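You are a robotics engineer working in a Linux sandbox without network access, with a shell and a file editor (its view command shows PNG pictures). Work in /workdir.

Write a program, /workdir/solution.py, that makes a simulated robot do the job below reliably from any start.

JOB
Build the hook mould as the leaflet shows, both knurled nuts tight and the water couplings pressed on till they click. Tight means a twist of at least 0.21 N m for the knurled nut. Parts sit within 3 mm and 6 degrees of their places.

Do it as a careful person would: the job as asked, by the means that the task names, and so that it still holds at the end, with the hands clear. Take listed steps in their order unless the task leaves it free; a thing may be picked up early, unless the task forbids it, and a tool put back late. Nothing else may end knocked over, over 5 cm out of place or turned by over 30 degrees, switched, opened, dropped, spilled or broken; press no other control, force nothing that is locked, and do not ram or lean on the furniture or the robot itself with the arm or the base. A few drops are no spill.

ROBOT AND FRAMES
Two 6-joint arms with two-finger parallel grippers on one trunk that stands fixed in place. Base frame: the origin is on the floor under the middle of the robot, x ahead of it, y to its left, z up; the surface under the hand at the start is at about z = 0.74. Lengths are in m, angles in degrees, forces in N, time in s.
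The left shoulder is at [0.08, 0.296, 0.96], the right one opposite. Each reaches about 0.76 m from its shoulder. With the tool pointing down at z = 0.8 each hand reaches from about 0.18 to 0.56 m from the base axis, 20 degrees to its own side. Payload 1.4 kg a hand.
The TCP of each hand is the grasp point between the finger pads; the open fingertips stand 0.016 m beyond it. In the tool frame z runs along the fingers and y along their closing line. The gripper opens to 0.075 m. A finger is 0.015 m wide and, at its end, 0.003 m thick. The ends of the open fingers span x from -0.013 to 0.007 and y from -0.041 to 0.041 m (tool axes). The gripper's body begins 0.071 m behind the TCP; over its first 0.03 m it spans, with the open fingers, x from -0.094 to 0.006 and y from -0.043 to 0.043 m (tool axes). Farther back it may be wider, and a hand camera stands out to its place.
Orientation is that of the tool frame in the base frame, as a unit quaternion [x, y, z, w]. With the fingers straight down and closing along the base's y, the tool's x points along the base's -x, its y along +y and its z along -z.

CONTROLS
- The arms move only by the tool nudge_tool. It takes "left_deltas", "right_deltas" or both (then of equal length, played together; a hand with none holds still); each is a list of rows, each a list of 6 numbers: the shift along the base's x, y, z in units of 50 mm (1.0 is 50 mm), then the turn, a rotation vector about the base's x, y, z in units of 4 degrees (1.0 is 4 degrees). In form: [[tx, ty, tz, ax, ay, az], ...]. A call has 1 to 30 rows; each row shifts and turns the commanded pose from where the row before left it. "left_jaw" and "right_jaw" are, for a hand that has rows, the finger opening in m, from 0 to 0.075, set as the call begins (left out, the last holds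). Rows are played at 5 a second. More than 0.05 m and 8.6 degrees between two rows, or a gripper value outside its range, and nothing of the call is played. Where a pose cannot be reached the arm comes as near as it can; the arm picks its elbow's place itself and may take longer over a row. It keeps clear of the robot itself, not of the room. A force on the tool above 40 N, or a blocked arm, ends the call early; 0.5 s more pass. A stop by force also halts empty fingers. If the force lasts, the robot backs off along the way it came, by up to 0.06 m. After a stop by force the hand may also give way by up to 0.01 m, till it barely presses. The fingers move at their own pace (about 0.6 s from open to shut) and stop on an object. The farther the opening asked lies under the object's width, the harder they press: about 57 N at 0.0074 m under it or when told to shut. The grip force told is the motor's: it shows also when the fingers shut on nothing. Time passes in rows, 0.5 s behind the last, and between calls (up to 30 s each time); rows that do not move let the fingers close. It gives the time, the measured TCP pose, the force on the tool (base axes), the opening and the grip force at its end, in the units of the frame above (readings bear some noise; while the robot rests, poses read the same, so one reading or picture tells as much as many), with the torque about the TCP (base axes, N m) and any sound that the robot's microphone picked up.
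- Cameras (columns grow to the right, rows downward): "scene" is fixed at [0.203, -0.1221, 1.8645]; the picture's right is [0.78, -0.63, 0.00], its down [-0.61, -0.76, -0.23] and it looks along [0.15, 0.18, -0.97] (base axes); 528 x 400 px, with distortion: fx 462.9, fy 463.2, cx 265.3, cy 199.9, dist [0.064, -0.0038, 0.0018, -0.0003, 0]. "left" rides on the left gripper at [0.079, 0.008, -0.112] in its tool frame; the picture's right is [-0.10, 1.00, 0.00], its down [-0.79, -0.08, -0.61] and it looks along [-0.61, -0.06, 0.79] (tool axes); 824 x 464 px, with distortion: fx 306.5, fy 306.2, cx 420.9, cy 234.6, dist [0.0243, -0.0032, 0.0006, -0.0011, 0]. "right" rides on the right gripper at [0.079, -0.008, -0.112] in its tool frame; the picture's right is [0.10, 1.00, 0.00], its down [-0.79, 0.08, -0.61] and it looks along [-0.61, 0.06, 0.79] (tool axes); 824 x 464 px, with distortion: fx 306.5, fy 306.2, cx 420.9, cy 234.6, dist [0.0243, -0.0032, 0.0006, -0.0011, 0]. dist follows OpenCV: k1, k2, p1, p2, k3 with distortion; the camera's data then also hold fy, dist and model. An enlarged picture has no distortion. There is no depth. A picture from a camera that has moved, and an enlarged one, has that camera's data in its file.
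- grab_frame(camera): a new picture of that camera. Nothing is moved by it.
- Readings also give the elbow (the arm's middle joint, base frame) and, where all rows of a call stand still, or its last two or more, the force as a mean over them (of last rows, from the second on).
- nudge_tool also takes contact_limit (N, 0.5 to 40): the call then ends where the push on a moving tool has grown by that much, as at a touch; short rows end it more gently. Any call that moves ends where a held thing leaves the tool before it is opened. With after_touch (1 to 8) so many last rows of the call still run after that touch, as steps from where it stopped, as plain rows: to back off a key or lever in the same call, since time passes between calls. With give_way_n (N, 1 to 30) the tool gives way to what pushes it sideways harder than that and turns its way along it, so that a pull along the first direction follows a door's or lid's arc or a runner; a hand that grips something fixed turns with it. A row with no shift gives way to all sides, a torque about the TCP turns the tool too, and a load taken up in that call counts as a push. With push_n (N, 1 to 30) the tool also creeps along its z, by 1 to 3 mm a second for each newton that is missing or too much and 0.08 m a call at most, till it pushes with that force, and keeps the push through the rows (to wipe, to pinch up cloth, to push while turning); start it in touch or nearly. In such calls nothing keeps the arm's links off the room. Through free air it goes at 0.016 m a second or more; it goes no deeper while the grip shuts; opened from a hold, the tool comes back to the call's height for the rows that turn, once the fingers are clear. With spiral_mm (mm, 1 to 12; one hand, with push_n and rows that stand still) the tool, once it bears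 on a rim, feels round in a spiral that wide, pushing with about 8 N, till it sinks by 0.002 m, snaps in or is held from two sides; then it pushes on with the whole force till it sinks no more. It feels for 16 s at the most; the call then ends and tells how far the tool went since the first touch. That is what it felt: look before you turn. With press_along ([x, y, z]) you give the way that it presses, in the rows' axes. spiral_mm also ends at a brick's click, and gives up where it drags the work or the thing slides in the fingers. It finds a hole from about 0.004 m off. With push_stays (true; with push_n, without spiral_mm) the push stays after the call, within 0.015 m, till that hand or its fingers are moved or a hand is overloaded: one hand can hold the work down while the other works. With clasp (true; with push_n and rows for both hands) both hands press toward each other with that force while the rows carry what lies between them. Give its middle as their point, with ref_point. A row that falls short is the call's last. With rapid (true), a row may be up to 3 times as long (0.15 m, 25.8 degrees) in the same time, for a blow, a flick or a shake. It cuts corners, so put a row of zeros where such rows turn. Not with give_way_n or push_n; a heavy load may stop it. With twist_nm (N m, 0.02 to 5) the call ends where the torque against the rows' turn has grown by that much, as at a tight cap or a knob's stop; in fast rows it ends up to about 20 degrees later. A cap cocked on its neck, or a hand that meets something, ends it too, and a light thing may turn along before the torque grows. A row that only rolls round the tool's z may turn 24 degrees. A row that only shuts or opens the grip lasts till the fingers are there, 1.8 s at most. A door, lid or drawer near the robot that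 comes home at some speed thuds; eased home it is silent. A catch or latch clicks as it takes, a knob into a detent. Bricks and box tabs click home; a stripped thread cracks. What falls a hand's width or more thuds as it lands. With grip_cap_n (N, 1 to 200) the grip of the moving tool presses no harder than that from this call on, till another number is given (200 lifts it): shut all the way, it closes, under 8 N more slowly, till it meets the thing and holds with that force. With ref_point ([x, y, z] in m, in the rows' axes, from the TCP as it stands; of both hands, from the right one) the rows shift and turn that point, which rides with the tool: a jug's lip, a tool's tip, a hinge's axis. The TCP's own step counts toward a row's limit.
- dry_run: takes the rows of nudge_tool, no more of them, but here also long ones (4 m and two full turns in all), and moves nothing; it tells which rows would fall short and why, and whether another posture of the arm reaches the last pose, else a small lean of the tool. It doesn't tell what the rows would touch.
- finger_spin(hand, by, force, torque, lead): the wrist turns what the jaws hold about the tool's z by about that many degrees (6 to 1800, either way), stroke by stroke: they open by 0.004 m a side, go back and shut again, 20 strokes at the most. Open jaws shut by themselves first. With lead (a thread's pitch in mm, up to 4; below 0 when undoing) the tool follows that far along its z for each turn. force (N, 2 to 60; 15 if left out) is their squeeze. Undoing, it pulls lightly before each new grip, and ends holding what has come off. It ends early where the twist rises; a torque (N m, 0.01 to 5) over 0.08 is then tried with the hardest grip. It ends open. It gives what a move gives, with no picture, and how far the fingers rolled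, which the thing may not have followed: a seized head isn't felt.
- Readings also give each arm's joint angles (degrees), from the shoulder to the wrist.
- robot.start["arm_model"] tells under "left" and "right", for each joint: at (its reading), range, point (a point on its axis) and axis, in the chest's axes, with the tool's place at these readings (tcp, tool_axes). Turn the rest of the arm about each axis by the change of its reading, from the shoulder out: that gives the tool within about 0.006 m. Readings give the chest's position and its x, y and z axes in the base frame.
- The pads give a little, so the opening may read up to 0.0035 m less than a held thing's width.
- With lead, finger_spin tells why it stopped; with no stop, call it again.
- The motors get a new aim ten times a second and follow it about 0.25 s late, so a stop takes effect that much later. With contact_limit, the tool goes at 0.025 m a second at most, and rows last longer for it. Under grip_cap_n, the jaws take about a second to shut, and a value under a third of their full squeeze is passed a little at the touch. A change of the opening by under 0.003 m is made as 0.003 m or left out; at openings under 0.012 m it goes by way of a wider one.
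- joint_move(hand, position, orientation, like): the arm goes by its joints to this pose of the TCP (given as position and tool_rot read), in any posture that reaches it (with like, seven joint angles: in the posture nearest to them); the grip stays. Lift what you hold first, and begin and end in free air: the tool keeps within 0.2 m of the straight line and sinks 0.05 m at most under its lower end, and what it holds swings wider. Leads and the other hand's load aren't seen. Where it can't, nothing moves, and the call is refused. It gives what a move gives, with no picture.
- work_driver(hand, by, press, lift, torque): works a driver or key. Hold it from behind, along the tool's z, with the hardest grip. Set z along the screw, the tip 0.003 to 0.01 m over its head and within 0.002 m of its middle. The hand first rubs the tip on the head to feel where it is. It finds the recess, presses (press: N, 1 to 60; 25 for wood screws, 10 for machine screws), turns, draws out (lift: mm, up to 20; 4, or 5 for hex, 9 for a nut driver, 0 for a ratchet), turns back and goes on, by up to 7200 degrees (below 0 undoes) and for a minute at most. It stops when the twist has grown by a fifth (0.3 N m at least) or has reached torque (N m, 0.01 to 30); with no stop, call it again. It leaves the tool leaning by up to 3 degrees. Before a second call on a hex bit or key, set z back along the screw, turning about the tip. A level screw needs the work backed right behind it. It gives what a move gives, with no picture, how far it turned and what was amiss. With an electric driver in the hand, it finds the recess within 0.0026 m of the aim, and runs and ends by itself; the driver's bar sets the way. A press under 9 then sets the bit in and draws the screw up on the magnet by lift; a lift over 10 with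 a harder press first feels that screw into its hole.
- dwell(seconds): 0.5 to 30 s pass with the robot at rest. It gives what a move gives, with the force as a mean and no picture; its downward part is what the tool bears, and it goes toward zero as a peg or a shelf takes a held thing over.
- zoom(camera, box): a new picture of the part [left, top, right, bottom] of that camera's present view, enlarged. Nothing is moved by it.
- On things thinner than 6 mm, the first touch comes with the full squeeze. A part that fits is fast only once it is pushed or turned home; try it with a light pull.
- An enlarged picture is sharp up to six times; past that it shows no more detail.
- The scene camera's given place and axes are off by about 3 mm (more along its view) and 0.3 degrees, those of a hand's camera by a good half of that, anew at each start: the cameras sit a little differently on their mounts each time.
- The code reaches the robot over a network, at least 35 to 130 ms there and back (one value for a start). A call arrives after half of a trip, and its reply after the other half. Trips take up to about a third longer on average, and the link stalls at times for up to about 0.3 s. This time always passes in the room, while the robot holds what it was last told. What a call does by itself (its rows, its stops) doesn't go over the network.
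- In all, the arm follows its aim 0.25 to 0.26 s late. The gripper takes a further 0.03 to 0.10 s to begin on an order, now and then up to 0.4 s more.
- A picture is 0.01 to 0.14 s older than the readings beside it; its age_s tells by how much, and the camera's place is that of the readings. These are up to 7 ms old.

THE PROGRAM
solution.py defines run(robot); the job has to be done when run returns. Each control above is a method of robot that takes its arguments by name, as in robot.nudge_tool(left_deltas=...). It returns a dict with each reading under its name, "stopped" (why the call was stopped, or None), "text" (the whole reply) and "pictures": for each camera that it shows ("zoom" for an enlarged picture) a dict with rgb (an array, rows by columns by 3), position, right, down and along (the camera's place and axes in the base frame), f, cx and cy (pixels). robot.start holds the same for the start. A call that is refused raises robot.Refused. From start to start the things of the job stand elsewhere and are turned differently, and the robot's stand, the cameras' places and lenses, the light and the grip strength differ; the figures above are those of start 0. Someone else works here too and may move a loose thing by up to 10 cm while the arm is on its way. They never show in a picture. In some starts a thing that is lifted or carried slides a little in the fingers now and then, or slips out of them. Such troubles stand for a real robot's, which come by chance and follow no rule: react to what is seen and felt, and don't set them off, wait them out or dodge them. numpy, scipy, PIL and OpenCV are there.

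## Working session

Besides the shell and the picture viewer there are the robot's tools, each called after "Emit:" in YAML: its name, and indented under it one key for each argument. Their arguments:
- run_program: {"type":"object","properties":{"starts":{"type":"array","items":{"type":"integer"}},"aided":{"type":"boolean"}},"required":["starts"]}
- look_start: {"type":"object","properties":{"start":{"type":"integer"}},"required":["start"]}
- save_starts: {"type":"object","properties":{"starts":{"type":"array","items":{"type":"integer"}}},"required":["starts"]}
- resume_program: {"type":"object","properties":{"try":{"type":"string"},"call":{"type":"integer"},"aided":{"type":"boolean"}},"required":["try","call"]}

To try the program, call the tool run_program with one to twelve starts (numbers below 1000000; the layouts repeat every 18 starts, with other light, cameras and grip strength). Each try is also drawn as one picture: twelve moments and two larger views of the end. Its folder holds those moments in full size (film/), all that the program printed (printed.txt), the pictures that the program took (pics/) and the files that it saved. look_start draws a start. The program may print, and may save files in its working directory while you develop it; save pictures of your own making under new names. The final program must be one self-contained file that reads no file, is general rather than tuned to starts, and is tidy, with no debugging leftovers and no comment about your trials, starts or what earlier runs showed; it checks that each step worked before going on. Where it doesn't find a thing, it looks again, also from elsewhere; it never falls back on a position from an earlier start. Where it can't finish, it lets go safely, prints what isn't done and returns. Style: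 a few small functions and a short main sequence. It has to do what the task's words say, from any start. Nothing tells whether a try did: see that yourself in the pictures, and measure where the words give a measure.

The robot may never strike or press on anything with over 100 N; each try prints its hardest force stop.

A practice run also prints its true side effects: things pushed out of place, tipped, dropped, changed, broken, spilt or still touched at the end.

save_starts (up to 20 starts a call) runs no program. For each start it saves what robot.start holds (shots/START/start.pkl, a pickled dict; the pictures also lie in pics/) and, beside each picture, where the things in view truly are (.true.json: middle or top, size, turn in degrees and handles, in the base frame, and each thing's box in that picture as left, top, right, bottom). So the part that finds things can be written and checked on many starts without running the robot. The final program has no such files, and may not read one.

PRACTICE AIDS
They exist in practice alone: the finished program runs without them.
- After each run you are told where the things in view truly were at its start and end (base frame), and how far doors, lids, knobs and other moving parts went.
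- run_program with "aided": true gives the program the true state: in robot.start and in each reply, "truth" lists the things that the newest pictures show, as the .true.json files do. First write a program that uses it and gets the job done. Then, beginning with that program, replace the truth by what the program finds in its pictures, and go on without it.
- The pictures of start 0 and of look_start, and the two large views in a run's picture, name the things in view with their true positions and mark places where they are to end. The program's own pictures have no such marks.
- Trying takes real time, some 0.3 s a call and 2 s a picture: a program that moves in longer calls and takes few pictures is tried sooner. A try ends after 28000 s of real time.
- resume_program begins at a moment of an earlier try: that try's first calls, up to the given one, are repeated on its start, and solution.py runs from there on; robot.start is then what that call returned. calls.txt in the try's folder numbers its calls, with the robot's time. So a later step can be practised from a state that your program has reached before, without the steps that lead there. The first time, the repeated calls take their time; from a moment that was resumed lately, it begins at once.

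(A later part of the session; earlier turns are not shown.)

```bash
cd /workdir && cat src/d_fit.py src/e_find.py
```

```text
# ---------------------------------------------------------------- fitting shapes to pictures

class View:
    """A picture from an arm's camera, with the hand as a body whose pose can be fitted."""

    def __init__(self, picture, arm):
        self.arm, self.q, self.hand, self.rgb = arm, arm.q, arm.hand(), picture["rgb"]
        self.f = np.array([picture["f"], picture.get("fy", picture["f"])])
        self.centre = np.array([picture["cx"], picture["cy"]])
        self.dist = picture.get("dist", np.zeros(5))
        self.size = np.array(self.rgb.shape[1::-1])
        smooth = cv2.GaussianBlur(self.rgb.astype(np.float32), (0, 0), 0.7)
        self.gx, self.gy = (cv2.Sobel(smooth, -1, i, 1 - i, scale=1 / 8) for i in (1, 0))
        self.tints = tints_of(smooth)

    @property
    def camera(self):
        return self.hand.pose @ self.arm.mount

    def project(self, points):
        p = apply(inv(self.camera), points)
        x, y = (np.where(p[..., 2] > 20, p[..., i] / np.maximum(p[..., 2], 20), 2.0).clip(-2, 2) for i in (0, 1))
        k1, k2, p1, p2, _ = self.dist
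        r2 = x * x + y * y
        s = 1 + r2 * (k1 + k2 * r2) + 2 * (p1 * y + p2 * x)
        return np.stack((x * s + p2 * r2, y * s + p1 * r2), -1) * self.f + self.centre

    def inside(self, uv, border=3):
        return np.all((uv > border) & (uv < self.size - 1 - border), axis=-1)

    def directions(self, blur):
        """The picture's edge directions, as vectors of twice their angle."""
        xx, yy, xy = (np.einsum("ijk,ijk->ij", a, b) for a, b in ((self.gx,) * 2, (self.gy,) * 2, (self.gx, self.gy)))
        return cv2.GaussianBlur(np.dstack((yy - xx, -2 * xy)) / (xx + yy + 80)[..., None], (0, 0), blur)


def tints_of(rgb):
    """Sort the pixels into the blue of the bare table and the colours of the parts."""
    r, g, b = np.moveaxis(rgb / (rgb.sum(2, keepdims=True) + 20), 2, 0)
    blueness = b - r
    table = np.median(blueness[blueness > min(0.06, np.percentile(blueness, 90))])
    tests = r - g > 0.2, blueness < -0.08, (blueness < 0.4 * table) | (g > b), blueness > table + 0.1
    return np.select(tests, (RED, BRASS, GREY, BLUE), BARE).astype(np.uint8)


def sample(image, uv):
    return cv2.remap(image, uv.astype(np.float32), None, cv2.INTER_LINEAR)


class Solids:
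    """All convex solids of some bodies, in the base frame."""

    def __init__(self, bodies):
        self.centres = np.vstack([apply(b.pose, b.shape.centres) for b in bodies])
        self.radii = np.concatenate([b.shape.radii for b in bodies])
        self.planes = np.vstack([b.shape.planes @ inv(b.pose) for b in bodies])

    def hide(self, eye, points):
        """Which points cannot be seen from eye?"""
        rays, centres = points - eye, self.centres - eye
        along = (rays / norm(rays)[:, None]) @ centres.T
        near = (np.sum(centres ** 2, 1) - along ** 2 < self.radii ** 2) & (along - self.radii < norm(rays)[:, None])
        i, j = np.nonzero(near)
        height = (self.planes @ np.r_[eye, 1] + 0.25)[j]
        rate = np.einsum("nkd,nd->nk", self.planes[j, :, :3], rays[i]) + 1e-9
        enter = np.where(rate < 0, -height / rate, 0).max(1, initial=0)
        leave = np.where(rate > 0, -height / rate, 1).min(1, initial=1)
        return np.bincount(i[enter < leave], minlength=len(points)) > 0

    def distance(self, points, limit=30.0):
        """A lower bound of each point's distance from the solids (below zero: inside), up to limit."""
        i, j = np.nonzero(norm(points[:, None] - self.centres) < self.radii + limit)
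        out = np.full(len(points), limit)
        np.minimum.at(out, i, (np.einsum("nkd,nd->nk", self.planes[j, :, :3], points[i]) + self.planes[j, :, 3]).max(1))
        return out


class Edges:
    """The edges of some bodies that a view should show, and what the picture has across them."""

    def __init__(self, view, bodies, solids):
        self.view, self.bodies = view, bodies
        eye = view.camera[:3, 3]
        local = [b.shape.edges(apply(inv(b.pose), eye)) for b in bodies]
        points = np.vstack([apply(b.pose, p) for b, (p, _) in zip(bodies, local)])
        steps = np.vstack([s @ b.pose[:3, :3].T for b, (_, s) in zip(bodies, local)])
        uv = view.project(points)
        keep = np.flatnonzero(view.inside(uv))
        keep = keep[~solids.hide(eye, points[keep])]
        self.owner = np.repeat(np.arange(len(bodies)), [len(p) for p, _ in local])[keep]
        self.local, self.uv = np.vstack([p for p, _ in local])[keep], uv[keep]
        self.points, self.steps = points[keep], steps[keep]
        along = (view.project(points[keep] + 0.1 * steps[keep]) - self.uv) * 10
        self.weight = np.minimum(norm(along) / 5, 1)
        self.normal = along[:, ::-1] * (1, -1) / (norm(along)[:, None] + 1e-9)

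    def search(self, reach):
        """Keep the strongest steps of colour within reach (pixels) of each edge point."""
        offsets = np.arange(-reach - 1, reach + 2.0)
        uv = self.uv[:, None] + self.normal[:, None] * offsets[:, None]
        gx, gy = sample(self.view.gx, uv), sample(self.view.gy, uv)
        nx, ny = self.normal[:, 0, None, None], self.normal[:, 1, None, None]
        across, along = norm(gx * nx + gy * ny), norm(gx * ny - gy * nx)
        a, b, c = across[:, :-2], across[:, 1:-1], across[:, 2:]
        peak = (b > a) & (b >= c) & (b > 1.6 * along[:, 1:-1]) & self.view.inside(uv[:, 1:-1], 1)
        strength = peak * b * b / (b * b + 30) * np.minimum(0.4 + b / 50, 1.3)
        place = offsets[1:-1] + 0.5 * (a - c) / np.minimum(a - 2 * b + c, -1e-6) * peak
        best = np.argsort(-strength, axis=1)[:, :4]
        self.strength, self.place = (np.take_along_axis(v, best, 1) for v in (strength, place))
        return self

    def match(self, spread):
        """The points in the base frame, how far each is from its picture edge, and how sure that is."""
        poses = np.array([b.pose for b in self.bodies])[self.owner]
        points = np.einsum("nij,nj->ni", poses[:, :3, :3], self.local) + poses[:, :3, 3]
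        gaps = self.place - np.sum((self.view.project(points) - self.uv) * self.normal, 1)[:, None]
        w = self.strength * np.exp(-0.5 * (gaps / spread) ** 2)
        return points, np.sum(w * gaps, 1) / (w.sum(1) + 1e-9), w.sum(1) / (w.sum(1) + 0.15)

    def slope(self, points):
        """Pixels across the edge for each mm that a point moves."""
        R = self.view.camera[:3, :3]
        p = apply(inv(self.view.camera), points)
        depth = np.maximum(p[:, 2:], 20)
        g = np.c_[self.normal, -np.sum(self.normal * p[:, :2], 1, keepdims=True) / depth]
        return g * self.view.f[0] / depth @ R.T


def twist_slope(T, points, slope):
    """Turn slopes per mm of point motion into slopes per twist of the frame T."""
    return np.c_[slope @ T[:3, :3], np.radians(np.cross(points - T[:3, 3], slope) @ T[:3, :3])]


class Hint:
    """Expect a body at pose T (relative to an anchor, if given), with sigmas or a covariance in `axes`."""

    def __init__(self, body, doubt, T, anchor=None, axes=np.eye(4)):
        self.body, self.pose, self.anchor, self.axes = body, T, anchor, axes
        self.weight = np.linalg.inv(np.linalg.cholesky(doubt) if np.ndim(doubt) == 2 else np.diag(doubt))

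    def rows(self):
        expected = (self.anchor.pose @ self.pose if self.anchor else self.pose) @ self.axes
        slopes = {self.body: self.weight @ carry_twist(self.axes)}
        if self.anchor:
            slopes[self.anchor] = -self.weight @ carry_twist(self.pose @ self.axes)
        return -self.weight @ to_twist(inv(expected) @ self.body.pose @ self.axes), slopes


def carry_twist(T):
    """The matrix that gives, for a twist of a frame, the twist of the frame T that is fixed in it."""
    R = T[:3, :3].T
    return np.block([[R, R @ np.radians(np.cross(np.eye(3), T[:3, 3])).T], [np.zeros((3, 3)), R]])


def fit(views, bodies, hints, others=(), reaches=(8, 4, 2)):
    """Move the hinted bodies and cameras until the bodies' edges lie on the pictures' edges.

    `others` only hide things. Returns, for each body, the share of its visible edge points that
    have a picture edge on them and the number of those points, and for each hinted one its covariance.
    """
    free = {b: slice(6 * i, 6 * i + 6) for i, b in enumerate(dict.fromkeys(h.body for h in hints))}
    information = np.eye(6 * len(free))
    for reach in reaches:
        solids = Solids([*bodies, *others])
        found = [e.search(reach) for e in (Edges(v, bodies, solids) for v in views) if len(e.uv)]
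        for spread in np.geomspace(0.6 * reach, max(0.25 * reach, 0.7), 4) if free else ():
            rows = [edge_rows(e, spread, free) for e in found] + [hint_rows(h, free) for h in hints]
            J, r = np.vstack([j for j, _ in rows]), np.concatenate([r for _, r in rows])
            information = J.T @ J
            step = np.linalg.solve(information, J.T @ r)
            for body, columns in free.items():
                body.pose = body.pose @ from_twist(step[columns])
    hit, seen = np.zeros((2, len(bodies)))
    for e in found:
        hit += np.bincount(e.owner, e.weight * e.match(0.8)[2], len(bodies))
        seen += np.bincount(e.owner, e.weight, len(bodies))
    covariance = np.linalg.inv(information)
    return Fit(dict(zip(bodies, hit / (seen + 1e-6))), dict(zip(bodies, seen)),
               {b: covariance[c, c] for b, c in free.items()})


class Fit:
    def __init__(self, share, seen, covariance):
        self.share, self.seen, self.covariance = share, seen, covariance


def edge_rows(edges, spread, free):
    points, gaps, sure = edges.match(spread)
    slope, J = edges.slope(points), np.zeros((len(gaps), 6 * len(free)))
    if edges.view.hand in free:
        J[:, free[edges.view.hand]] = -twist_slope(edges.view.hand.pose, points, slope)
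    for i, body in enumerate(edges.bodies):
        if body in free:
            own = edges.owner == i
            J[own, free[body]] += twist_slope(body.pose, points[own], slope[own])
    w = np.sqrt(edges.weight * sure) / (1.3 * spread)
    return J * w[:, None], gaps * w


def hint_rows(hint, free):
    r, slopes = hint.rows()
    J = np.zeros((6, 6 * len(free)))
    for body, slope in slopes.items():
        if body in free:
            J[:, free[body]] = slope
    return J, r


# ---------------------------------------------------------------- finding things

GRID = np.stack(np.meshgrid(np.arange(140, 820, 5), np.arange(-640, 640, 5), TABLE), -1)[:, :, 0]


def resting(body, sigma, eye=None):
    """Expect a body to rest on the table within sigma of where it is; its size says little on its distance from eye."""
    doubt = np.diag([sigma, sigma, 0.15, 0.15, 0.15, 30 * sigma / body.shape.high[0] ** 0.9]) ** 2
    if eye is not None:
        ray = apply(inv(body.footing()), eye) * 0.15 / body.shape.high[1]
        doubt[:3, :3] += np.outer(ray, ray)
    return Hint(body, doubt, body.footing() @ body.stance, axes=inv(body.stance))


def agreement(view, directions, poses, points, steps):
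    """How well some edges lie on the picture's edges, for each of many poses."""
    uv = view.project(apply_all(poses, points))
    x, y = np.moveaxis(view.project(apply_all(poses, points + 0.2 * steps)) - uv, -1, 0)
    found = sample(directions, uv)
    return np.mean((found[..., 0] * (x * x - y * y) + found[..., 1] * 2 * x * y) / (x * x + y * y + 0.01), 1)


def align(view, bodies, others, frame, covariance):
    """The shift of some bodies, within a wide doubt in the frame's axes, that best lays them on the picture."""
    edges = Edges(view, bodies, Solids([*bodies, *others]))
    pick, twists = some(len(edges.uv), 300), np.zeros((30, 6))
    points, steps = apply(inv(frame), edges.points[pick]), edges.steps[pick] @ frame[:3, :3]
    for blur, scale in ((6, 1.3), (4, 0.6), (3, 0.3), (2, 0.15), (1.2, 0.07)) if len(pick) else ():
        twists = np.repeat(twists, 30, 0) + scale * RANDOM.multivariate_normal(np.zeros(6), covariance, 900)
        score = agreement(view, view.directions(blur), frame @ from_twists(twists), points, steps)
        twists = twists[np.argsort(-score)[:30]]
    return frame @ from_twist(twists[0]) @ inv(frame)


def unexplained(view, bodies):
    """The picture's tints, without its border and the places that known bodies cover."""
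    tints = view.tints.copy()
    tints[[0, -1]] = tints[:, [0, -1]] = UNSEEN
    for body in bodies:
        for corners in body.shape.corners:
            points = apply(body.pose, corners)
            if apply(inv(view.camera), points)[:, 2].min() > 20:
                outline = cv2.convexHull(view.project(points).round().astype(np.int32))
                cv2.fillConvexPoly(tints, outline, UNSEEN)
                cv2.polylines(tints, [outline], True, UNSEEN, 3)
    return tints


def tints_at(view, tints, points):
    u, v = np.moveaxis(view.project(points).round().clip(0, view.size - 1).astype(int), -1, 0)
    return tints[v, u]


def open_table(view):
    """Which cells of GRID are not part of something big that is no table, like the floor or the leaflet."""
    foreign = np.uint8(tints_at(view, view.tints, GRID) != BARE)
    return cv2.dilate(cv2.erode(foreign, np.ones((21, 21))), np.ones((23, 23))) == 0


def likeness(view, tints, shape, stance, poses, count):
    """For each footing: the share of the shape that shows its tints, and of its surroundings that is table."""
    skin = apply(stance, shape.skin)
    mirrors = (shape.tints == GREY) & (skin[:, 2] < np.percentile(skin[:, 2], 65) - 0.1)
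    pick = np.flatnonzero((shape.tints != UNSEEN) & ~mirrors)
    pick = pick[some(len(pick), count)]
    middle, half = (skin.max(0) + skin.min(0)) / 2, np.ptp(skin, axis=0) / 2
    inner = middle + (skin[pick] - middle) * np.maximum(1 - 2 / half, 0.7)
    a = np.linspace(0, 2 * np.pi, count // 2, endpoint=False)
    around = (middle + (half + 9) * (1.3 * np.c_[np.cos(a), np.sin(a), 0 * a]).clip(-1, 1)) * (1, 1, 0)
    on, off = (tints_at(view, tints, apply_all(poses, p)) for p in (inner, around))
    return np.mean((on == shape.tints[pick]) + 0.4 * (on == UNSEEN), 1), np.mean((off == BARE) + 0.5 * (off == UNSEEN), 1)


def candidates(view, tints, kind, stance, around=None):
    """The few places on the table where a thing of this kind would best explain the picture."""
    shape, above = SHAPES[kind], 1e3 * stance[2, :3]
    near = norm(GRID - view.camera[:3, 3]) < 1.9 * (view.camera[2, 3] - TABLE)
    if around is not None:
        near = norm(GRID[..., :2] - around[:2]) < 25
    height = np.percentile(apply(stance, shape.skin)[:, 2], 65)
    seeds = GRID[near & open_table(view) & (tints_at(view, tints, GRID + (0, 0, height)) == shape.tint)]
    period = TURNS[kind] if lean(stance) < 1 else 360
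    twists = np.repeat(np.c_[seeds, 0 * seeds][some(len(seeds), 1000)], 12 if period else 1, 0)
    twists[:, 5] = RANDOM.uniform(0, period, len(twists))
    points, steps = shape.edges(above)
    pick = np.flatnonzero(~Solids([Body(kind, np.eye(4))]).hide(above, points))
    pick = pick[some(len(pick), 80)]
    points, steps = apply(stance, points[pick]), steps[pick] @ stance[:3, :3].T
    wander = np.array([4, 4, 0, 0, 0, min(300 / shape.high[0], 15, period)])
    for blur, keep, scale in ((0, 60, 1), (2.5, 30, 0.5), (1.5, 12, 0.25), (1.0, 4, 0)):
        if not len(twists):
            return []
        poses = from_twists(twists)
        colour, bare = likeness(view, tints, shape, stance, poses, 48 if blur else 24)
        score = colour + 0.7 * bare + (blur and 1.5 * blur * agreement(view, view.directions(blur), poses, points, steps))
        best = distinct(twists, np.where((colour > 0.4) & (bare > 0.3), score, -1), 3 * wander * max(scale, 0.5), keep)
        twists = np.repeat(best, 25 if scale else 1, 0)
        twists += scale * wander * RANDOM.normal(size=twists.shape)
    return [Body(kind, T @ stance, stance) for T in from_twists(twists)]


def distinct(twists, score, apart, count):
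    """The best twists, no two of them alike."""
    chosen = []
    while len(chosen) < count and score.max() > 0:
        chosen.append(twists[score.argmax()])
        score = np.where(np.all(np.abs(twists - chosen[-1]) <= apart, 1), -1, score)
    return np.reshape(chosen, (-1, 6))


def find(view, kind, known, stances, near=None):
    """The thing of a kind that the picture shows best besides the known bodies, if any."""
    tints, best = unexplained(view, known), (0, None)
    for body in [b for stance in stances for b in candidates(view, tints, kind, stance, near)]:
        result = fit([view], [body], [resting(body, 3)], known, reaches=(4, 2))
        body.share, seen = result.share[body], result.seen[body]
        colour, bare = likeness(view, tints, body.shape, body.stance, body.footing()[None], 100)
        need = 0.42 if body.shape.tint == BLUE else 0.55 + 0.5 * max(0.7 - bare[0], 0)
        FOUND(view, kind, body.share, seen, colour[0], bare[0], body)  #D
        if body.share > need and seen > 0.08 * len(body.shape.points) and colour > 0.6:
            best = max(best, ((body.share + colour[0] - 0.9) * seen ** 0.5, body), key=lambda b: b[0])
    return best[1]


def find_base(view):
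    """The base in a picture from an arm that is not yet calibrated: (merit, hand's pose seen from the base)."""
    start, prior, found = view.hand.pose, view.arm.model.expect(view.q), [(0, None)]
    for base in candidates(view, unexplained(view, [view.hand]), "base", np.eye(4)):
        swing = carry_twist(inv(base.pose) @ start) * (5, 5, 6, 2.5, 2.5, 1.5)
        view.hand.pose = inv(align(view, [base], [view.hand], start, swing @ swing.T)) @ start
        result = fit([view], [base], [Hint(view.hand, prior, start), resting(base, 20)], [view.hand], reaches=(5, 3, 2))
        found.append(((result.share[base] - 0.5) * result.seen[base], inv(base.pose) @ view.hand.pose))
        view.hand.pose = start
    return max(found, key=lambda f: f[0])
```

```bash
cd /workdir && cat src/f_world.py src/g_plan.py
```

```text
class World:
    """What the robot believes: the base, the loose things on the table and the parts built in."""

    def __init__(self, arms):
        self.arms, self.base, self.loose, self.built = arms, None, [], {}
        self.table, self.fallen, self.lost_at = np.zeros(GRID.shape[:2], np.uint8), set(), {}

    def bodies(self):
        return [self.base, *self.built, *self.loose]

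    def missing(self, kind):
        held = [arm.held for arm in self.arms if arm.held]
        return COUNTS[kind] - sum(b.kind == kind for b in self.bodies() + held)

    def cloud(self, without=None):
        """Points on all obstacles. Far places where no table was seen count as the leaflet's slope."""
        unknown = cv2.morphologyEx(np.uint8(GRID[..., 0] > 540) * (1 - self.table), cv2.MORPH_OPEN, np.ones((9, 9)))
        depth = 5 * cv2.distanceTransform(unknown, cv2.DIST_L2, 3)[::2, ::2]
        slope = (GRID[::2, ::2] + depth[..., None] * (0, 0, 1.7))[(depth > 0) & (depth < 130)]
        return np.vstack([slope] + [apply(b.pose, b.shape.skin) for b in self.bodies() if b is not without])

    def calibrate(self, views):
        """Learn a fresh arm's errors from its views of the base, and find the things in them."""
        best = 0, None, None
        for view in views:
            best = max(best, (*find_base(view), view), key=lambda b: b[0])
            if best[0] > 50:
                break
        merit, seen_from_base, view = best
        if merit < 25:
            return False
        if self.base is None:
            T = view.hand.pose @ inv(seen_from_base)
            self.base = Body("base", flat(*T[:2, 3], TABLE, heading(T)))
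        options = [self.base.pose @ flat(0, 0, 0, a) @ seen_from_base for a in (0, 180)]
        self.update(view, min(options, key=lambda T: norm(to_twist(inv(T) @ view.hand.pose))))
        self.search(view)
        done, rest = [view], [v for v in views if v is not view]
        while rest:
            view = min(rest, key=lambda v: min(norm(v.q - d.q) for d in done))
            rest.remove(view)
            if self.update(view):
                self.search(view)
                done.append(view)
        return True

    def update(self, view, start=None, hints=()):
        """Fit the hand, what it holds and everything it sees. Tells whether the picture bears that out."""
        arm, hand = view.arm, view.hand
        hand.pose, prior = arm.model.tool(view.q), arm.model.expect(view.q)
        hints, held = [Hint(hand, prior, hand.pose), *hints], [arm.held] if arm.held else []
        if start is not None:
            hand.pose = start
        elif np.trace(prior[:3, :3]) > 6 and not held:
            hand.pose = inv(align(view, self.bodies(), [hand], hand.pose, prior)) @ hand.pose
        for body in held:
            arm.feel(view)
            hints.append(Hint(body, np.full(6, 0.1), arm.grip, hand))
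        bodies = [b for b in self.bodies() if b is self.base or view.inside(view.project(apply(b.pose, b.shape.skin[::5])), -20).any()] + held
        before, eye = {b: b.pose for b in bodies}, view.camera[:3, 3]
        hints += [resting(b, b.sigma, eye) for b in bodies if b in self.loose]
        hints += [self.built[b].hint(b) for b in bodies if b in self.built]
        result = fit([view], bodies, hints, [hand], reaches=(7, 4, 2))
        share = sum(result.share[b] * result.seen[b] for b in bodies) / (sum(result.seen.values()) + 20)
        for body in bodies:
            body.share = result.share[body] if result.seen[body] > min(0.12 * len(body.shape.points), 12) else None
            if share < 0.45 or result.share[body] < 0.45 or (held and body in self.loose):
                body.pose = before[body]
            elif body in self.loose:
                body.drop(eye)
                body.sigma = 0.6 + np.trace(result.covariance[body][:2, :2] / 2) ** 0.5
        SEEN(self, view, bodies, result, share)  #D
        if share < 0.45:
            return False
        arm.model.learn(view.q, hand.pose, result.covariance[hand])
        self.chart(view)
        return True

    def chart(self, view):
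        """Mark where the view shows the bare table or a known thing on it."""
        tints = unexplained(view, [view.hand])
        near = norm(GRID - view.camera[:3, 3]) < 2.5 * (view.camera[2, 3] - TABLE)
        bare = np.uint8(near & (tints_at(view, tints, GRID) == BARE))
        self.table |= cv2.morphologyEx(bare, cv2.MORPH_OPEN, np.ones((5, 5)))
        for body in [self.base, *self.loose]:
            cells = (apply(body.pose, np.vstack(body.shape.corners))[:, :2] - GRID[0, 0, :2]) / 5
            outline = cv2.convexHull(cells.round().astype(np.int32))
            cv2.polylines(cv2.fillConvexPoly(self.table, outline, 1), [outline], True, 1, 5)

    def find(self, view, kind, near=None):
        stances = STANCES[kind] if kind in self.fallen else STANCES[kind][:1]
        return find(view, kind, [*self.bodies(), view.hand], stances, near)

    def search(self, view, least=0.6):
        """Look again for the things that fit badly, forget those that are gone, and look for the missing."""
        for body in [b for b in self.loose if b.share is not None and b.share < least]:
            self.loose.remove(body)
            tints = unexplained(view, [*self.bodies(), view.hand])
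            if likeness(view, tints, body.shape, body.stance, body.footing()[None], 100)[0] > 0.33:
                better = self.find(view, body.kind)
                near = better and norm(better.pose[:3, 3] - body.pose[:3, 3]) < 60
                self.loose.append(better if better and better.share > body.share + (0.03 if near else 0.25) else body)
            else:
                self.lost_at[body.kind] = body.pose[:3, 3]
        for kind in SHAPES:
            while self.missing(kind) > 0 and (body := self.find(view, kind)):
                self.loose.append(body)
        for body in self.loose:
            body.share = None

    def confirm(self, view, body):
        """Does a close view show the body about as it is believed to lie? If not, the belief is replaced."""
        self.loose.remove(body)
        rival = self.find(view, body.kind, body.footing()[:3, 3])
        alike = rival and rival.stance is body.stance and abs(yaw_between(rival, body)) < 8
        sure = (body.share or 0) > 0.5 and (not rival or alike or rival.share < body.share + 0.02)
        if alike and norm(rival.pose[:3, 3] - body.pose[:3, 3]) < 10 and rival.share > (body.share or 0) + 0.05:
            body.pose = flat(*rival.footing()[:3, 3], heading(body.footing()) + yaw_between(rival, body)) @ body.stance
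            sure = True
        if sure or rival:
            self.loose.append(body if sure else rival)
        self.lost_at[body.kind] = body.pose[:3, 3]
        return sure


def yaw_between(a, b):
    period = (TURNS[a.kind] or 1e-3) if lean(a.stance) < 1 else 360
    return (heading(a.footing()) - heading(b.footing()) + period / 2) % period - period / 2


class Seat:
    """Where a part belongs on an anchor, and how far above that it first meets a post, pin or rim."""

    def __init__(self, kind, anchor, place, entry):
        self.kind, self.anchor, self.place, self.entry = kind, anchor, place, entry
        self.lift = 9 if kind == "nut" else 0

    def poses(self):
        return [self.anchor.pose @ self.place @ flat(0, 0, 0, a) for a in range(0, 360, TURNS[self.kind] or 15)]

    def nearest(self, T):
        """The one of the seat's equivalent poses that is most like T."""
        place, period = self.anchor.pose @ self.place, TURNS[self.kind] or 1e-3
        return place @ flat(0, 0, 0, round(heading(inv(place) @ T) / period) * period)

    def rise(self, body):
        """How far the body's highest corner stands above its place."""
        T = inv(self.nearest(body.pose)) @ body.pose
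        return T[2, 3] - self.lift + np.abs(T[2, :2]) @ body.shape.high[:2]

    def hint(self, body):
        size = body.shape.high[:2].max()
        doubt = 0.4, 0.4, body.sigma, 50 * body.sigma / size, 50 * body.sigma / size, 20 / size
        return Hint(body, doubt, inv(self.anchor.pose) @ raised(self.nearest(body.pose), self.lift), self.anchor)


# ---------------------------------------------------------------- planning

HOVER = 55
ANY, ALONG, ACROSS = range(0, 180, 15), [90], [0]
ASKEW = 6  # the cost of a grasp that only serves to fetch a part nearer
PINCHES = {  # place along the part, height of the fingertips, directions of the closing line, width, cost
    "spacer": [(0, 14, ALONG, 30, 0), (0, 14, ACROSS, 56, 0.3), (0, 14, [65, 115], 50, ASKEW)],
    "ejector plate": [(0, 2.5, ACROSS, 50, 0), (0, 20, [69.7], 53, 2)],
    "pocket plate": [(0, 3, ACROSS, 56, 0), (0, 11.3, ALONG, 21, 3)],
    "cover plate": [(0, 2.5, ACROSS, 56, 0), (NIPPLE, 13.5, ANY, 7.2, ASKEW), (-NIPPLE, 13.5, ANY, 7.2, ASKEW)],
    "insert": [(0, 8.5, ACROSS, 48, 0), (0, 8.5, ALONG, 36, 1.5), (0, 6, [68, 112], 55, ASKEW), (0, 6, [20, 160], 62, ASKEW)],
    "runner bar": [(0, 8.5, ACROSS, 48, 0), (0, 8.5, ALONG, 14, 1.5), (0, 6, [50, 70, 110, 130], 45, ASKEW)],
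    "spring": [(0, 7, ANY, 15.6, 0)],
    "nut": [(0, 3.5, ANY, 29.4, 0)],
    "bush": [(0, 15, ANY, 22, 0)],
    "ring": [(0, 2.5, ANY, 46, 0)],
    "coupling": [(0, 5, ANY, 17, 0)],
}
BULK = np.array([c for corners in hand_shape(60).corners for c in corners if c[2] < -30])


def pinches(kind, stance):
    if lean(stance) < 1:
        return PINCHES[kind]
    length, width, height = np.ptp(apply(stance, np.vstack(SHAPES[kind].corners)), axis=0)
    tip = max(apply(stance, (0, 0, WAISTS[kind]))[2] - 6, 2)
    if TURNS[kind]:
        return [(0, tip, ACROSS, width, 0), (0, tip, ALONG, length, 0)]
    return [(0, tip, ACROSS if lean(stance) < 100 else ANY, width, 0)]


def pinch(x, tip, yaw, tilt):
    """The hand's pose with the lowest corner of its fingers at the height `tip`."""
    return flat(x, 0, tip + 6 * np.abs(turn(1, tilt)[2]).sum(), yaw) @ pose(R=turn(1, 180 - tilt)) @ inv(PAD)


class Grasps:
    """The ways to take a part that rests in a stance, as poses of the hand in the part's frame."""

    def __init__(self, kind, stance):
        rows = [(inv(stance) @ pinch(x, tip, yaw + flip, tilt), width, cost, x != 0)
                for x, tip, yaws, width, cost in pinches(kind, stance)
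                for tilt in (-40, -30, -20, -10, 0, 10, 20, 30, 40, 50, 55) for yaw in yaws for flip in (0, 180)]
        self.pose, self.width, self.cost, self.drags = map(np.array, zip(*rows))
        self.seats = (self.cost < ASKEW) & (lean(stance) < 1)


class Move:
    """Take a body by a grasp and bring it to a goal: its seat, or a stance on the table."""

    def __init__(self, cost, arm, body, grasps, index, goal, stance=None):
        self.cost, self.arm, self.body, self.goal, self.stance = cost, arm, body, goal, stance
        self.origin = body.pose, body.stance
        self.grasp, self.width, self.drags = grasps.pose[index], grasps.width[index], grasps.drags[index]


def strain(arm, hands, rise):
    """How awkward poses of the hand are, also `rise` above; infinite where the arm cannot take them."""
    room = np.minimum(*(margin(arm.model.roughly(raised(hands, h))) for h in (0, rise)))
    cost = np.where(room > 0, 25 / (room.clip(0, 30) + 2.5) - 0.77 + 5 * (1 + hands[..., 2, 2]), np.inf)
    possible = np.isfinite(cost)
    bulk = apply_all(hands[possible], np.r_[BULK, inv(TCP)[None, :3, 3]])
    away = bulk[..., :2] - arm.model.frames(arm.q)[0][:2, 3]
    free = (bulk[..., 2].min(1) > TABLE + 6) & (norm(away).min(1) > 90) & (away[:, -1, 0] > 160)
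    cost[possible] += np.where(free, 0, np.inf)
    return cost


def clearance(bodies, cloud, limit=12.0):
    solids = Solids(bodies)
    low, high = (solids.centres - solids.radii[:, None]).min(0), (solids.centres + solids.radii[:, None]).max(0)
    return solids.distance(cloud[np.all((cloud > low - limit) & (cloud < high + limit), 1)], limit).min(initial=limit)


class Planner:
    """Finds the best move for one body: straight to a seat, or by way of a free spot on the table."""

    def __init__(self, world, body, goals, rise):
        self.world, self.body, self.goals, self.rise = world, body, np.array(goals), rise
        self.cloud, self.known = world.cloud(without=body), {}

    def crowding(self, place, grasp, width):
        hand = Body("hand", place @ grasp, shape=hand_shape(round(width + 8)))
        key = hand.pose.round(2).tobytes()
            room = clearance([hand], np.r_[self.cloud, apply(place, self.body.shape.skin)], 3.5)
            self.known[key] = (3.5 - room) ** 2 / 3 if room > 0.3 else np.inf

    def costs(self, places, grasps, rise, careful=True):
        """The cost for each arm, place of the body and grasp."""
        cost = np.array([strain(arm, places[:, None] @ grasps.pose, rise) for arm in self.world.arms])
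        for i, j in zip(*np.nonzero(np.isfinite(cost).any(0))) if careful else ():
            cost[:, i, j] += self.crowding(places[i], grasps.pose[j], grasps.width[j])
        return cost

    def seating(self, grasps):
        slant = 1 + (self.goals[:, None] @ grasps.pose)[..., 2, 2]
        return self.costs(self.goals, grasps, self.rise) + 12 * slant + np.where(grasps.seats, 0, np.inf)

    def spots(self, stance):
        """Poses of the body on free parts of the table near the base."""
        free = self.world.table.copy()
        i, j = ((self.cloud[:, :2] - GRID[0, 0, :2]) / 5).round().clip(0, np.array(free.shape[::-1]) - 1).astype(int).T
        free[j, i] = 0
        room = 5 * cv2.distanceTransform(free, cv2.DIST_L2, 3)
        twists = RANDOM.uniform((260, -450, TABLE, 0, 0, 0), (560, 450, TABLE, 0, 0, 360), (6000, 6))
        spots = from_twists(twists) @ stance
        skin = self.body.shape.skin[some(len(self.body.shape.skin), 150)]
        cells = (apply_all(spots, skin)[..., :2] - GRID[0, 0, :2]) / 5
        return spots[sample(room, cells).min(1) > 16][:300]

    def best(self):
        body, arms = self.body, self.world.arms
        grasps = Grasps(body.kind, body.stance)
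        take = self.costs(body.pose[None], grasps, HOVER) + grasps.cost
        total = take + self.seating(grasps)
        a, g, n = np.unravel_index(total.argmin(), total.shape)
        moves = [Move(total[a, g, n], arms[a], body, grasps, n, self.goals[g])]
        for stance in STANCES[body.kind] if moves[0].cost > 4 else ():
            if lean(stance) < 1 or lean(stance) <= lean(body.stance) + 1:
                moves += self.detours(grasps, take, stance)
        return min(moves, key=lambda move: move.cost)

    def detours(self, grasps, take, stance):
        spots, then = self.spots(stance), Grasps(self.body.kind, stance)
        seating, moves = self.seating(then).min(1, keepdims=True) + then.cost, []
        away = norm(spots[:, :2, 3] - self.goals[0, :2, 3])
        later = 30 + away / 50 + lean(stance) / 6
        second = np.minimum((self.costs(spots, then, HOVER, False) + seating).min((0, 2)), later)
        shift = norm(spots[:, :2, 3] - self.body.pose[:2, 3])[:, None] * np.where(grasps.drags, 0.03, 0.002)
        total = (take + self.costs(spots, grasps, HOVER, False) + shift).min(0).min(1) + second
        for i in np.argsort(total)[:60]:
            if not np.isfinite(total[i]) or len(moves) == 3:
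                break
            first = take + self.costs(spots[i:i + 1], grasps, HOVER) + shift[i]
            if not self.slides(spots[i]):
                first[..., grasps.drags] = np.inf
            rest = min((self.costs(spots[i:i + 1], then, HOVER) + seating).min(), later[i])
            a, _, n = np.unravel_index(first.argmin(), first.shape)
            if np.isfinite(first.min()):
                moves.append(Move(3 + first.min() + rest, self.world.arms[a], self.body, grasps, n, spots[i], stance))
        return moves

    def slides(self, goal):
        """Is the way free to drag the body over the table to the goal?"""
        way = [Body(self.body.kind, T) for T in between(self.body.pose, goal, 12)]
        return abs(heading(inv(self.body.pose) @ goal)) < 60 and clearance(way[1:], self.cloud) > 5


def lookout(world, point, distance, across=None):
    """An arm and a pose for it, chosen with some chance, from which its camera sees a point."""
    stands = [turn(2, yaw) @ turn(1, 180 - tilt) for yaw in range(0, 360, 20) for tilt in (-20, -10, 0, 10, 20)]
    hands = np.array([pose(point, R) @ pose((0.45 * distance - 60, 0, 112 - distance)) for R in stands])
    cost = np.array([strain(arm, hands, 20) for arm in world.arms]) + RANDOM.uniform(0, 1.5, (2, len(hands)))
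    if across is not None:
        cost += 8 * np.abs(hands[:, :3, 1] @ turn(2, across)[:, 1]) ** 2
    cloud = world.cloud()
    for a, i in zip(*np.unravel_index(np.argsort(cost, axis=None)[:40], cost.shape)):
        if np.isfinite(cost[a, i]) and clearance([Body("hand", hands[i], shape=hand_shape(70))], cloud) > 11:
            return world.arms[a], hands[i]
    return None, None


def stroke(world, nut):
    """The arm and the poses of its hand, relative to a nut, that make the longest handy turn round it."""
    options, place = [], pose(nut.pose[:3, 3])
    for arm in world.arms:
        for tilt in range(-30, 31, 10):
            hands = np.array([pinch(0, PINCHES["nut"][0][1], yaw, tilt) for yaw in range(0, -720, -8)])
            free = np.isfinite(strain(arm, place @ hands, 20)) & (margin(arm.model.roughly(place @ hands)) > 8)
            marks = "".join(map(str, 1 * free))
            run = max(marks.split("0"), key=len)[:25]
            options.append((len(run) - abs(tilt) / 3, arm, hands[marks.index(run):][:len(run)]))
    return max(options, key=lambda option: option[0])[1:]


def between(a, b, count):
    """Poses from a to b."""
    return a @ from_twists(np.linspace(0, 1, count + 1)[:, None] * to_twist(inv(a) @ b))


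def route(world, arm, goal, gap):
    """Joint waypoints to the goal: the lowest way that keeps the hand and its load clear of everything."""
    cloud, ends = world.cloud(), (arm.pose, arm.model.tool(goal))

    def room(q):
        T = arm.model.tool(q)
        bodies = [Body("hand", T, shape=hand_shape(round(gap)))] + [Body(b.kind, T @ arm.grip) for b in [arm.held] if b]
        lowest = min(apply(b.pose, np.vstack(b.shape.corners))[:, 2].min() for b in bodies)
        return min(clearance(bodies, cloud, 18.0), lowest - TABLE)

    need, best = min(room(arm.q) - 1, room(goal) - 1, 15), (-np.inf, None)
    for level in min(T[2, 3] for T in ends) + np.array([0, 30, 60, 90, 120, 160, 220]):
        path = [arm.model.joints(raised(T, max(level - T[2, 3], 0))).clip(LOW + 2, HIGH - 2) for T in ends]
        steps = int(np.abs(path[1] - path[0]) @ (9, 9, 8, 4.5, 3.5, 2) / 25) + 2
        least = min(room(q) - max(need, 15 * min(k, steps - 1 - k, 2) / 2) for k, q in enumerate(np.linspace(*path, steps)))
        best = max(best, (least, path + [goal]), key=lambda b: b[0])
        if least >= 0:
            break
    return best[1]
```

```bash
cd /workdir && cat src/h_work.py
```

```text
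# ---------------------------------------------------------------- handling parts

def travel(world, arm, T, jaw=None):
    """Go to a pose (or to joint angles) round all obstacles, once the other arm is out of the way."""
    for other in world.arms:
        if other is not arm and norm(other.aim - parking(other)) > 1:
            other.play(route(world, other, parking(other), other.gap))
    if np.abs(arm.aim - arm.q).max() > (6 if arm.held else 2):
        arm.aim = arm.q
    path = route(world, arm, arm.model.joints(T) if T.ndim == 2 else T, max(arm.gap, jaw or 0))
    arm.play([q + (arm.aim - arm.q) * bool(arm.held) for q in path], jaw=jaw)


def parking(arm):
    return np.array([30 * arm.side, -20, 75, 85, 0, 0.0])


def miss(arm, T):
    """How far the fingers, or the ends of what they hold, are off sideways, and how far too high."""
    span = min(arm.held.shape.high[:2].max(), 106) * (TURNS[arm.held.kind] > 0) if arm.held else 10
    point = (arm.grip if arm.held else PAD)[:3, 3]
    shift = apply(arm.pose, point) - apply(T, point)
    return norm(shift[:2]) + span * np.radians(abs(heading(arm.pose @ inv(T)))), shift[2]


def settle(arm, T, tolerance, tries=7):
    """Work the soft arm onto a pose."""
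    goal = arm.model.joints(T)
    for _ in range(tries):
        aside, above = miss(arm, T)
        if aside < tolerance and abs(above) < tolerance + 0.5:
            break
        arm.play([arm.aim + (goal - arm.q) * (1 if norm(goal - arm.q) > 1.5 else 0.8)], step=15)


def glance(world, arm):
    view = arm.look()
    view.good = world.update(view)
    return view


def survey(world, arm):
    views = []
    for x, y, yaw in ((250, 90, 0), (250, 370, 0), (380, 390, 0), (430, 420, -90), (430, 220, -90), (360, 110, 0)):
        arm.play([arm.model.joints(flat(x, y * arm.side, 980, yaw * arm.side) @ DOWN)], jaw=0)
        views.append(arm.look())
    arm.play([parking(arm)])
    return world.calibrate([views[i] for i in (5, 1, 2, 0, 4, 3)])


def pick(world, move):
    arm, body = move.arm, move.body
    planned, gap = body.pose, move.width + 11
    travel(world, arm, raised(planned @ move.grasp, HOVER), jaw=gap)
    body.sigma = max(body.sigma, 2.5)
    view = glance(world, arm)
    if not world.confirm(view, body):
        world.search(view)
        raise Trouble(f"the {body.kind} is not where it was")
    for height, tolerance in ((18, 1.5), (0, 0.9)):
        if not TURNS[body.kind] and lean(body.stance) < 1:
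            body.pose = pose(body.pose[:3, 3], planned[:3, :3])
        settle(arm, raised(body.pose @ move.grasp, height), tolerance)
        if height:
            view = glance(world, arm)
            if (body.share or 0) < 0.35:
                world.confirm(view, body)
                raise Trouble(f"the {body.kind} is no longer there")
    arm.jaw(0, GRIP.get(body.kind, 200))
    if not 0.25 * move.width < arm.gap < move.width + 2.5:
        let_go(world, arm, gap, HOVER)
        raise Trouble(f"the fingers missed the {body.kind}")
    arm.model.loosen(0.1)
    body.sigma = 2
    view = arm.look()
    world.update(view, hints=[Hint(body, (9, 0.3, 9, 9, 9, 9), inv(move.grasp), view.hand, move.grasp @ PAD)])
    world.loose.remove(body)
    arm.held, arm.grip, arm.fit_share = body, inv(view.hand.pose) @ body.pose, body.share or 0.6
    arm.unloaded = arm.model.errors.copy(), arm.model.doubt.copy()
    arm.model.loosen(0.03 + body.shape.high[0] / 600)


def let_go(world, arm, gap, rise):
    """Open the fingers without a jerk and draw them straight up."""
    arm.play([arm.q], step=15)
    if arm.held:
        arm.held, (arm.model.errors, arm.model.doubt) = None, arm.unloaded
    arm.jaw(gap)
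    T = arm.pose
    arm.play([arm.model.joints(raised(T, h)).clip(LOW, HIGH) for h in np.linspace(0, rise, 5)[1:]], step=15)


def lower(arm, T, top, bottom):
    """Let the held part down from `top` to `bottom` above its place. Gives the height at which it stays."""
    height = top
    while height > bottom:
        height = max(height - (3 if top - height < 8 else 8), bottom)
        arm.play([arm.aim + arm.model.joints(raised(T, height)) - arm.q], step=10)
        NOTE("   lower", height, miss(arm, T))  #D
        if miss(arm, T)[1] > height + 4:
            break
    return miss(arm, T)[1]


def bear(arm, T, loads, step=25):
    """Lean on what is touched, over the pose T, with one load (force and torque in base axes) after another."""
    q = arm.model.joints(raised(T, miss(arm, T)[1]))
    give = leverage(q, arm.grip[:3, 3] if arm.held else (0, 0, 16)) / STIFFNESS[:, None]
    arm.play([q + arm.sag + give @ load for load in np.reshape(loads, (-1, 6))], step)
    return miss(arm, T)


def circling(arm, side, down):
    """Loads that press down while they push round in a circle and twist to and fro."""
    twist = side * 0.07 * bool(arm.held and TURNS[arm.held.kind])
    return [(side * np.cos(a), side * np.sin(a), -down, 0, 0, twist * np.sin(2.5 * a)) for a in np.arange(17) * np.pi / 4]


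def rub(arm, T):
    """Rub the held part round on what stops it, ever harder, till it sinks or slides too far."""
    start = bear(arm, T, (0, 0, -2.5, 0, 0, 0))[1]
    for side in (0.8, 1.1, 1.4, 1.8, 2.3, 3, 4):
        aside, height = bear(arm, T, circling(arm, side, 2.5))
        NOTE("   rub", side, aside, height)  #D
        if height < start - 2 or aside > 4 + side:
            break
    return bear(arm, T, (0, 0, -2.5, 0, 0, 0))[1] < start - 2


def press(arm, T, force):
    for down in np.linspace(0, force, 4)[1:]:
        NOTE("   press", down, bear(arm, T, circling(arm, 1.5, down)))  #D
    return bear(arm, T, (0, 0, 0, 0, 0, 0))[1]


def line_up(world, arm, target, height, tolerance):
    """Bring the held part over its place, by sight."""
    for above in (height + 8, height, height):
        settle(arm, raised(target() @ inv(arm.grip), above), tolerance + (above - height) / 8)
        glance(world, arm)
        NOTE("   lined", above, miss(arm, target() @ inv(arm.grip)))  #D
        if above == height and miss(arm, target() @ inv(arm.grip))[0] < tolerance:
            break
    settle(arm, raised(target() @ inv(arm.grip), height), tolerance)
    arm.sag = arm.aim - arm.q


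def put_in(world, move, seat):
    arm, body = move.arm, move.body
    tolerance = PLAY.get(body.kind, 0.9)

    def target():
        return seat.nearest(move.goal)

    settle(arm, raised(arm.pose, 25), 3)
    side = target() @ inv(arm.grip) @ pose((0, 45 * (body.shape.high[0] > 50), 0))
    travel(world, arm, raised(side, seat.entry + 18))
    glance(world, arm)
    for attempt in range(4):
        line_up(world, arm, target, seat.entry + 2.5, tolerance)
        T = target() @ inv(arm.grip)
        height = lower(arm, T, seat.entry + 2.5, -4)
        snug = SNUG.get(body.kind, 1)
        while height > snug and rub(arm, T):
            height = lower(arm, T, miss(arm, T)[1], -4)
        if height < snug + 2.5:
            height = press(arm, T, PRESS.get(body.kind, 6))
        NOTE("   ended", height)  #D
        if height < seat.lift + (5.8 if body.shape.high[0] > 50 else 3.2):
            break
        arm.play([arm.model.joints(raised(T, seat.entry + 8)) + arm.sag], step=10)
    else:
        raise Trouble(f"the {body.kind} does not go in")
    body.pose, world.built[body] = arm.pose @ arm.grip, seat
    body.pose = raised(seat.nearest(body.pose), seat.lift)
    let_go(world, arm, move.width + 7, 45)
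    inspect(world, arm, body)


def wrench(arm, T, torque):
    """Twist the gripped nut with a set torque. Gives the twist that is read."""
    axis, readings = pose((T @ PAD)[:3, 3]), []
    for _ in range(5):
        q = arm.model.joints(axis @ flat(0, 0, 0, heading(arm.pose @ inv(T))) @ inv(axis) @ T)
        arm.play([q + arm.sag - torque * leverage(q, PAD[:3, 3])[:, 5] / STIFFNESS], step=15, rest=3)
        readings.append(arm.reply[arm.name + "_moment"][2])
        NOTE("   wrench", heading(arm.pose @ inv(T)), arm.aim - arm.sag - arm.q, readings[-1])  #D
    return np.mean(readings)


def screw(world, nut, till=None):
    """Turn a nut down to `till` mm above its seat, or till it is tight. Tells whether it already was."""
    (arm, hands), seat = stroke(world, nut), world.built[nut]
    travel(world, arm, raised(pose(nut.pose[:3, 3]) @ hands[0], 25), jaw=44)
    for count in range(30):
        nut.sigma = 1.5
        if not glance(world, arm).good or (nut.share or 0) < 0.4:
            break
        rise = seat.lift = max((inv(seat.nearest(nut.pose)) @ nut.pose)[2, 3], 0)
        nut.sigma = 0.5
        if till and rise < till:
            return let_go(world, arm, 44, 30)
        poses = [raised(pose(nut.pose[:3, 3]) @ H, max(-rise, -k / 30)) for k, H in enumerate(hands)]
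        settle(arm, poses[0], 1.5)
        arm.sag = arm.aim - arm.q
        path, size = [arm.model.joints(T) + arm.sag for T in poses], len(poses) if rise > 2.3 else 2
        arm.jaw(0)
        for k in range(1, len(path), size):
            arm.play(path[k:k + size], step=26)
            NOTE('stroke',count,rise,'gap',arm.gap,arm.aim - arm.sag - arm.q,np.array(arm.reply[arm.name+'_moment']))  #D
            if (arm.aim - arm.sag - arm.q)[5] > 2.5:
                if wrench(arm, poses[k], 0.5) > 0.33:
                    let_go(world, arm, 44, 30)
                    return count == 0 and k == 1
                break
        arm.play([arm.q + arm.sag], step=15)
        arm.jaw(44)
        arm.play(path[:k + size][::-1], step=26)
        seat.lift = max(rise - len(path[:k + size]) / 30, 0)
    raise Trouble("the nut does not turn down its post")


def tighten(world):
    """Bring both nuts near the cover, which one alone would tip; then tighten them in turn."""
    nuts = [b for b in world.built if b.kind == "nut"]
    for nut in nuts:
        screw(world, nut, 2.3)
    for k in range(1, 9):
        if screw(world, nuts[k % 2]) and k > 1:
            return True


def inspect(world, arm, body):
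    """Check that a built-in part has gone right down; a plate is looked at from the side."""
    seat = world.built[body]
    for again in (body.shape.high[0] > 50, True):
        if again:
            arm, T = lookout(world, body.pose[:3, 3], 210, heading(world.base.pose))
            travel(world, arm, T, jaw=70)
        body.sigma = 1.5
        glance(world, arm)
        body.sigma = 0.2
        NOTE("   seated", body.share, seat.rise(body), to_twist(inv(seat.nearest(body.pose)) @ body.pose))  #D
        if seat.rise(body) < 2.5 and (body.share or 0) > 0.45:
            return True
    return False


def put_down(world, move):
    arm, body = move.arm, move.body
    T = move.goal @ inv(arm.grip)
    if move.drags:
        arm.play([arm.model.joints(P @ inv(arm.grip)) for P in between(body.pose, move.goal, 12)], step=10)
    else:
        settle(arm, raised(arm.pose, 25), 3)
        travel(world, arm, raised(T, 25))
        glance(world, arm)
        settle(arm, raised(T, 6), 2)
        lower(arm, T, 6, -4)
    body.pose, body.stance, body.sigma = arm.pose @ arm.grip, move.stance, 3
    body.pose = body.footing() @ body.stance
    world.loose.append(body)
    world.fallen.add(body.kind)
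    let_go(world, arm, move.width + 9, 45)
    glance(world, arm)


def recover(world, move, slipped):
    """Leave the hand empty and clear of everything after a step has failed."""
    arm, body = move.arm, move.body
    if arm.held and not slipped and arm.gap > 0.25 * move.width:
        (move.goal, move.stance), move.drags = move.origin, False
        try:
            return put_down(world, move)
        except Trouble as trouble:
            print(trouble)
    if arm.held:
        world.fallen.add(body.kind)
        world.lost_at[body.kind] = (arm.pose @ arm.grip)[:3, 3]
    for _ in range(3):
        try:
            return let_go(world, arm, move.width + 9, 30)
        except Trouble as trouble:
            print(trouble)


def hunt(world, kind):
    """Look for a missing part: round the place where it was last, then all over the table."""
    grid = np.array([(x, y, TABLE) for x in (270, 430, 590) for y in range(-525, 526, 150)])
    last = np.r_[world.lost_at.get(kind, world.base.pose[:3, 3])[:2], TABLE]
    around = [last + (70 * k * np.cos(a), 70 * k * np.sin(a), 0) for k, a in zip((0, 0, 1, 1, 1, 1), np.arange(6) * np.pi / 2)]
    for point in [*around, *grid[np.argsort(norm(grid - last))]]:
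        arm, T = lookout(world, point, RANDOM.uniform(220, 280))
        if arm:
            travel(world, arm, T, jaw=70)
            view = glance(world, arm)
            if view.good:
                world.search(view)
        if any(b.kind == kind for b in world.loose):
            return
    world.fallen.add(kind)
    raise Trouble(f"no {kind} was found")


GRIP = {"spring": 20}
PRESS = {"nut": 3, "insert": 20, "runner bar": 15, "spring": 3, "bush": 15, "ring": 15, "coupling": 28}
SNUG = {"insert": 4.7, "runner bar": 4.7, "spring": 4.7, "bush": 4.7, "ring": 4.7, "coupling": 6, "nut": 10.5}
PLAY = {"insert": 0.8, "runner bar": 0.6, "bush": 0.6, "ring": 0.8}
STEPS = (  # part, the part that carries it, its places on that, height above them of the first touch
    ("spacer", "base", [flat(k * POST, 0, 16) for k in (-1, 1)], 82),
    ("ejector plate", "base", [flat(0, 0, 16)], 30),
    ("spring", "base", [flat(k * GUIDE, 0, 26) for k in (-1, 1)], 18),
    ("pocket plate", "base", [flat(0, 0, 46)], 52),
    ("insert", "pocket plate", [flat(x, 0, 10, 180 * (x < 0)) for x in POCKETS], 15),
    ("runner bar", "pocket plate", [flat(0, 0, 10)], 6),
    ("cover plate", "base", [flat(0, 0, 72)], 26),
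    ("nut", "base", [flat(k * POST, 0, 84) for k in (-1, 1)], 14),
    ("bush", "cover plate", [flat(0, 0, 0.5)], 11.5),
    ("ring", "bush", [flat(0, 0, 11.5)], 18.5),
    ("coupling", "cover plate", [flat(k * NIPPLE, 0, 12) for k in (-1, 1)], 10),
)


def open_seats(world, kind, carrier, places, entry):
    anchor = next(b for b in world.bodies() if b.kind == carrier)
    taken = [seat.place for seat in world.built.values()]
    return [Seat(kind, anchor, place, entry) for place in places if not any(place is t for t in taken)]


def choose(world, seats):
    goals = [T for seat in seats for T in seat.poses()]
    bodies = [b for b in world.loose if b.kind == seats[0].kind]
    move = min((Planner(world, b, goals, seats[0].entry + 20).best() for b in bodies), key=lambda m: m.cost)
    if not np.isfinite(move.cost):
        raise Trouble(f"there is no way to take the {move.body.kind}")
    return move, min(seats, key=lambda s: norm((s.poses()[0] - move.goal)[:3, 3]))


def build(world, step):
    kind = step[0]
    for _ in range(4 * len(step[2]) + 6):
        seats, move = open_seats(world, *step), None
        if not seats:
            return True
        MARK(world, kind)  #D
        try:
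            if not any(b.kind == kind for b in world.loose):
                hunt(world, kind)
            move, seat = choose(world, seats)
            PLAN(world, move)  #D
            pick(world, move)
            put_in(world, move, seat) if move.stance is None else put_down(world, move)
        except Trouble as trouble:
            print(trouble)
            if move:
                recover(world, move, "left the tool" in str(trouble))
    return False


def assemble(world):
    for step in STEPS:
        if step[0] == STOP: return MARK(world, STOP)  #D
        if not build(world, step):
            return
        if step[0] == "nut":
            tighten(world)


def run(robot):
    world = World([Arm(robot, name) for name in ("left", "right")])
    world.arms[1].play([parking(world.arms[1])], jaw=0)
    for arm in world.arms:
        survey(world, arm) or survey(world, arm)
    assemble(world)
```

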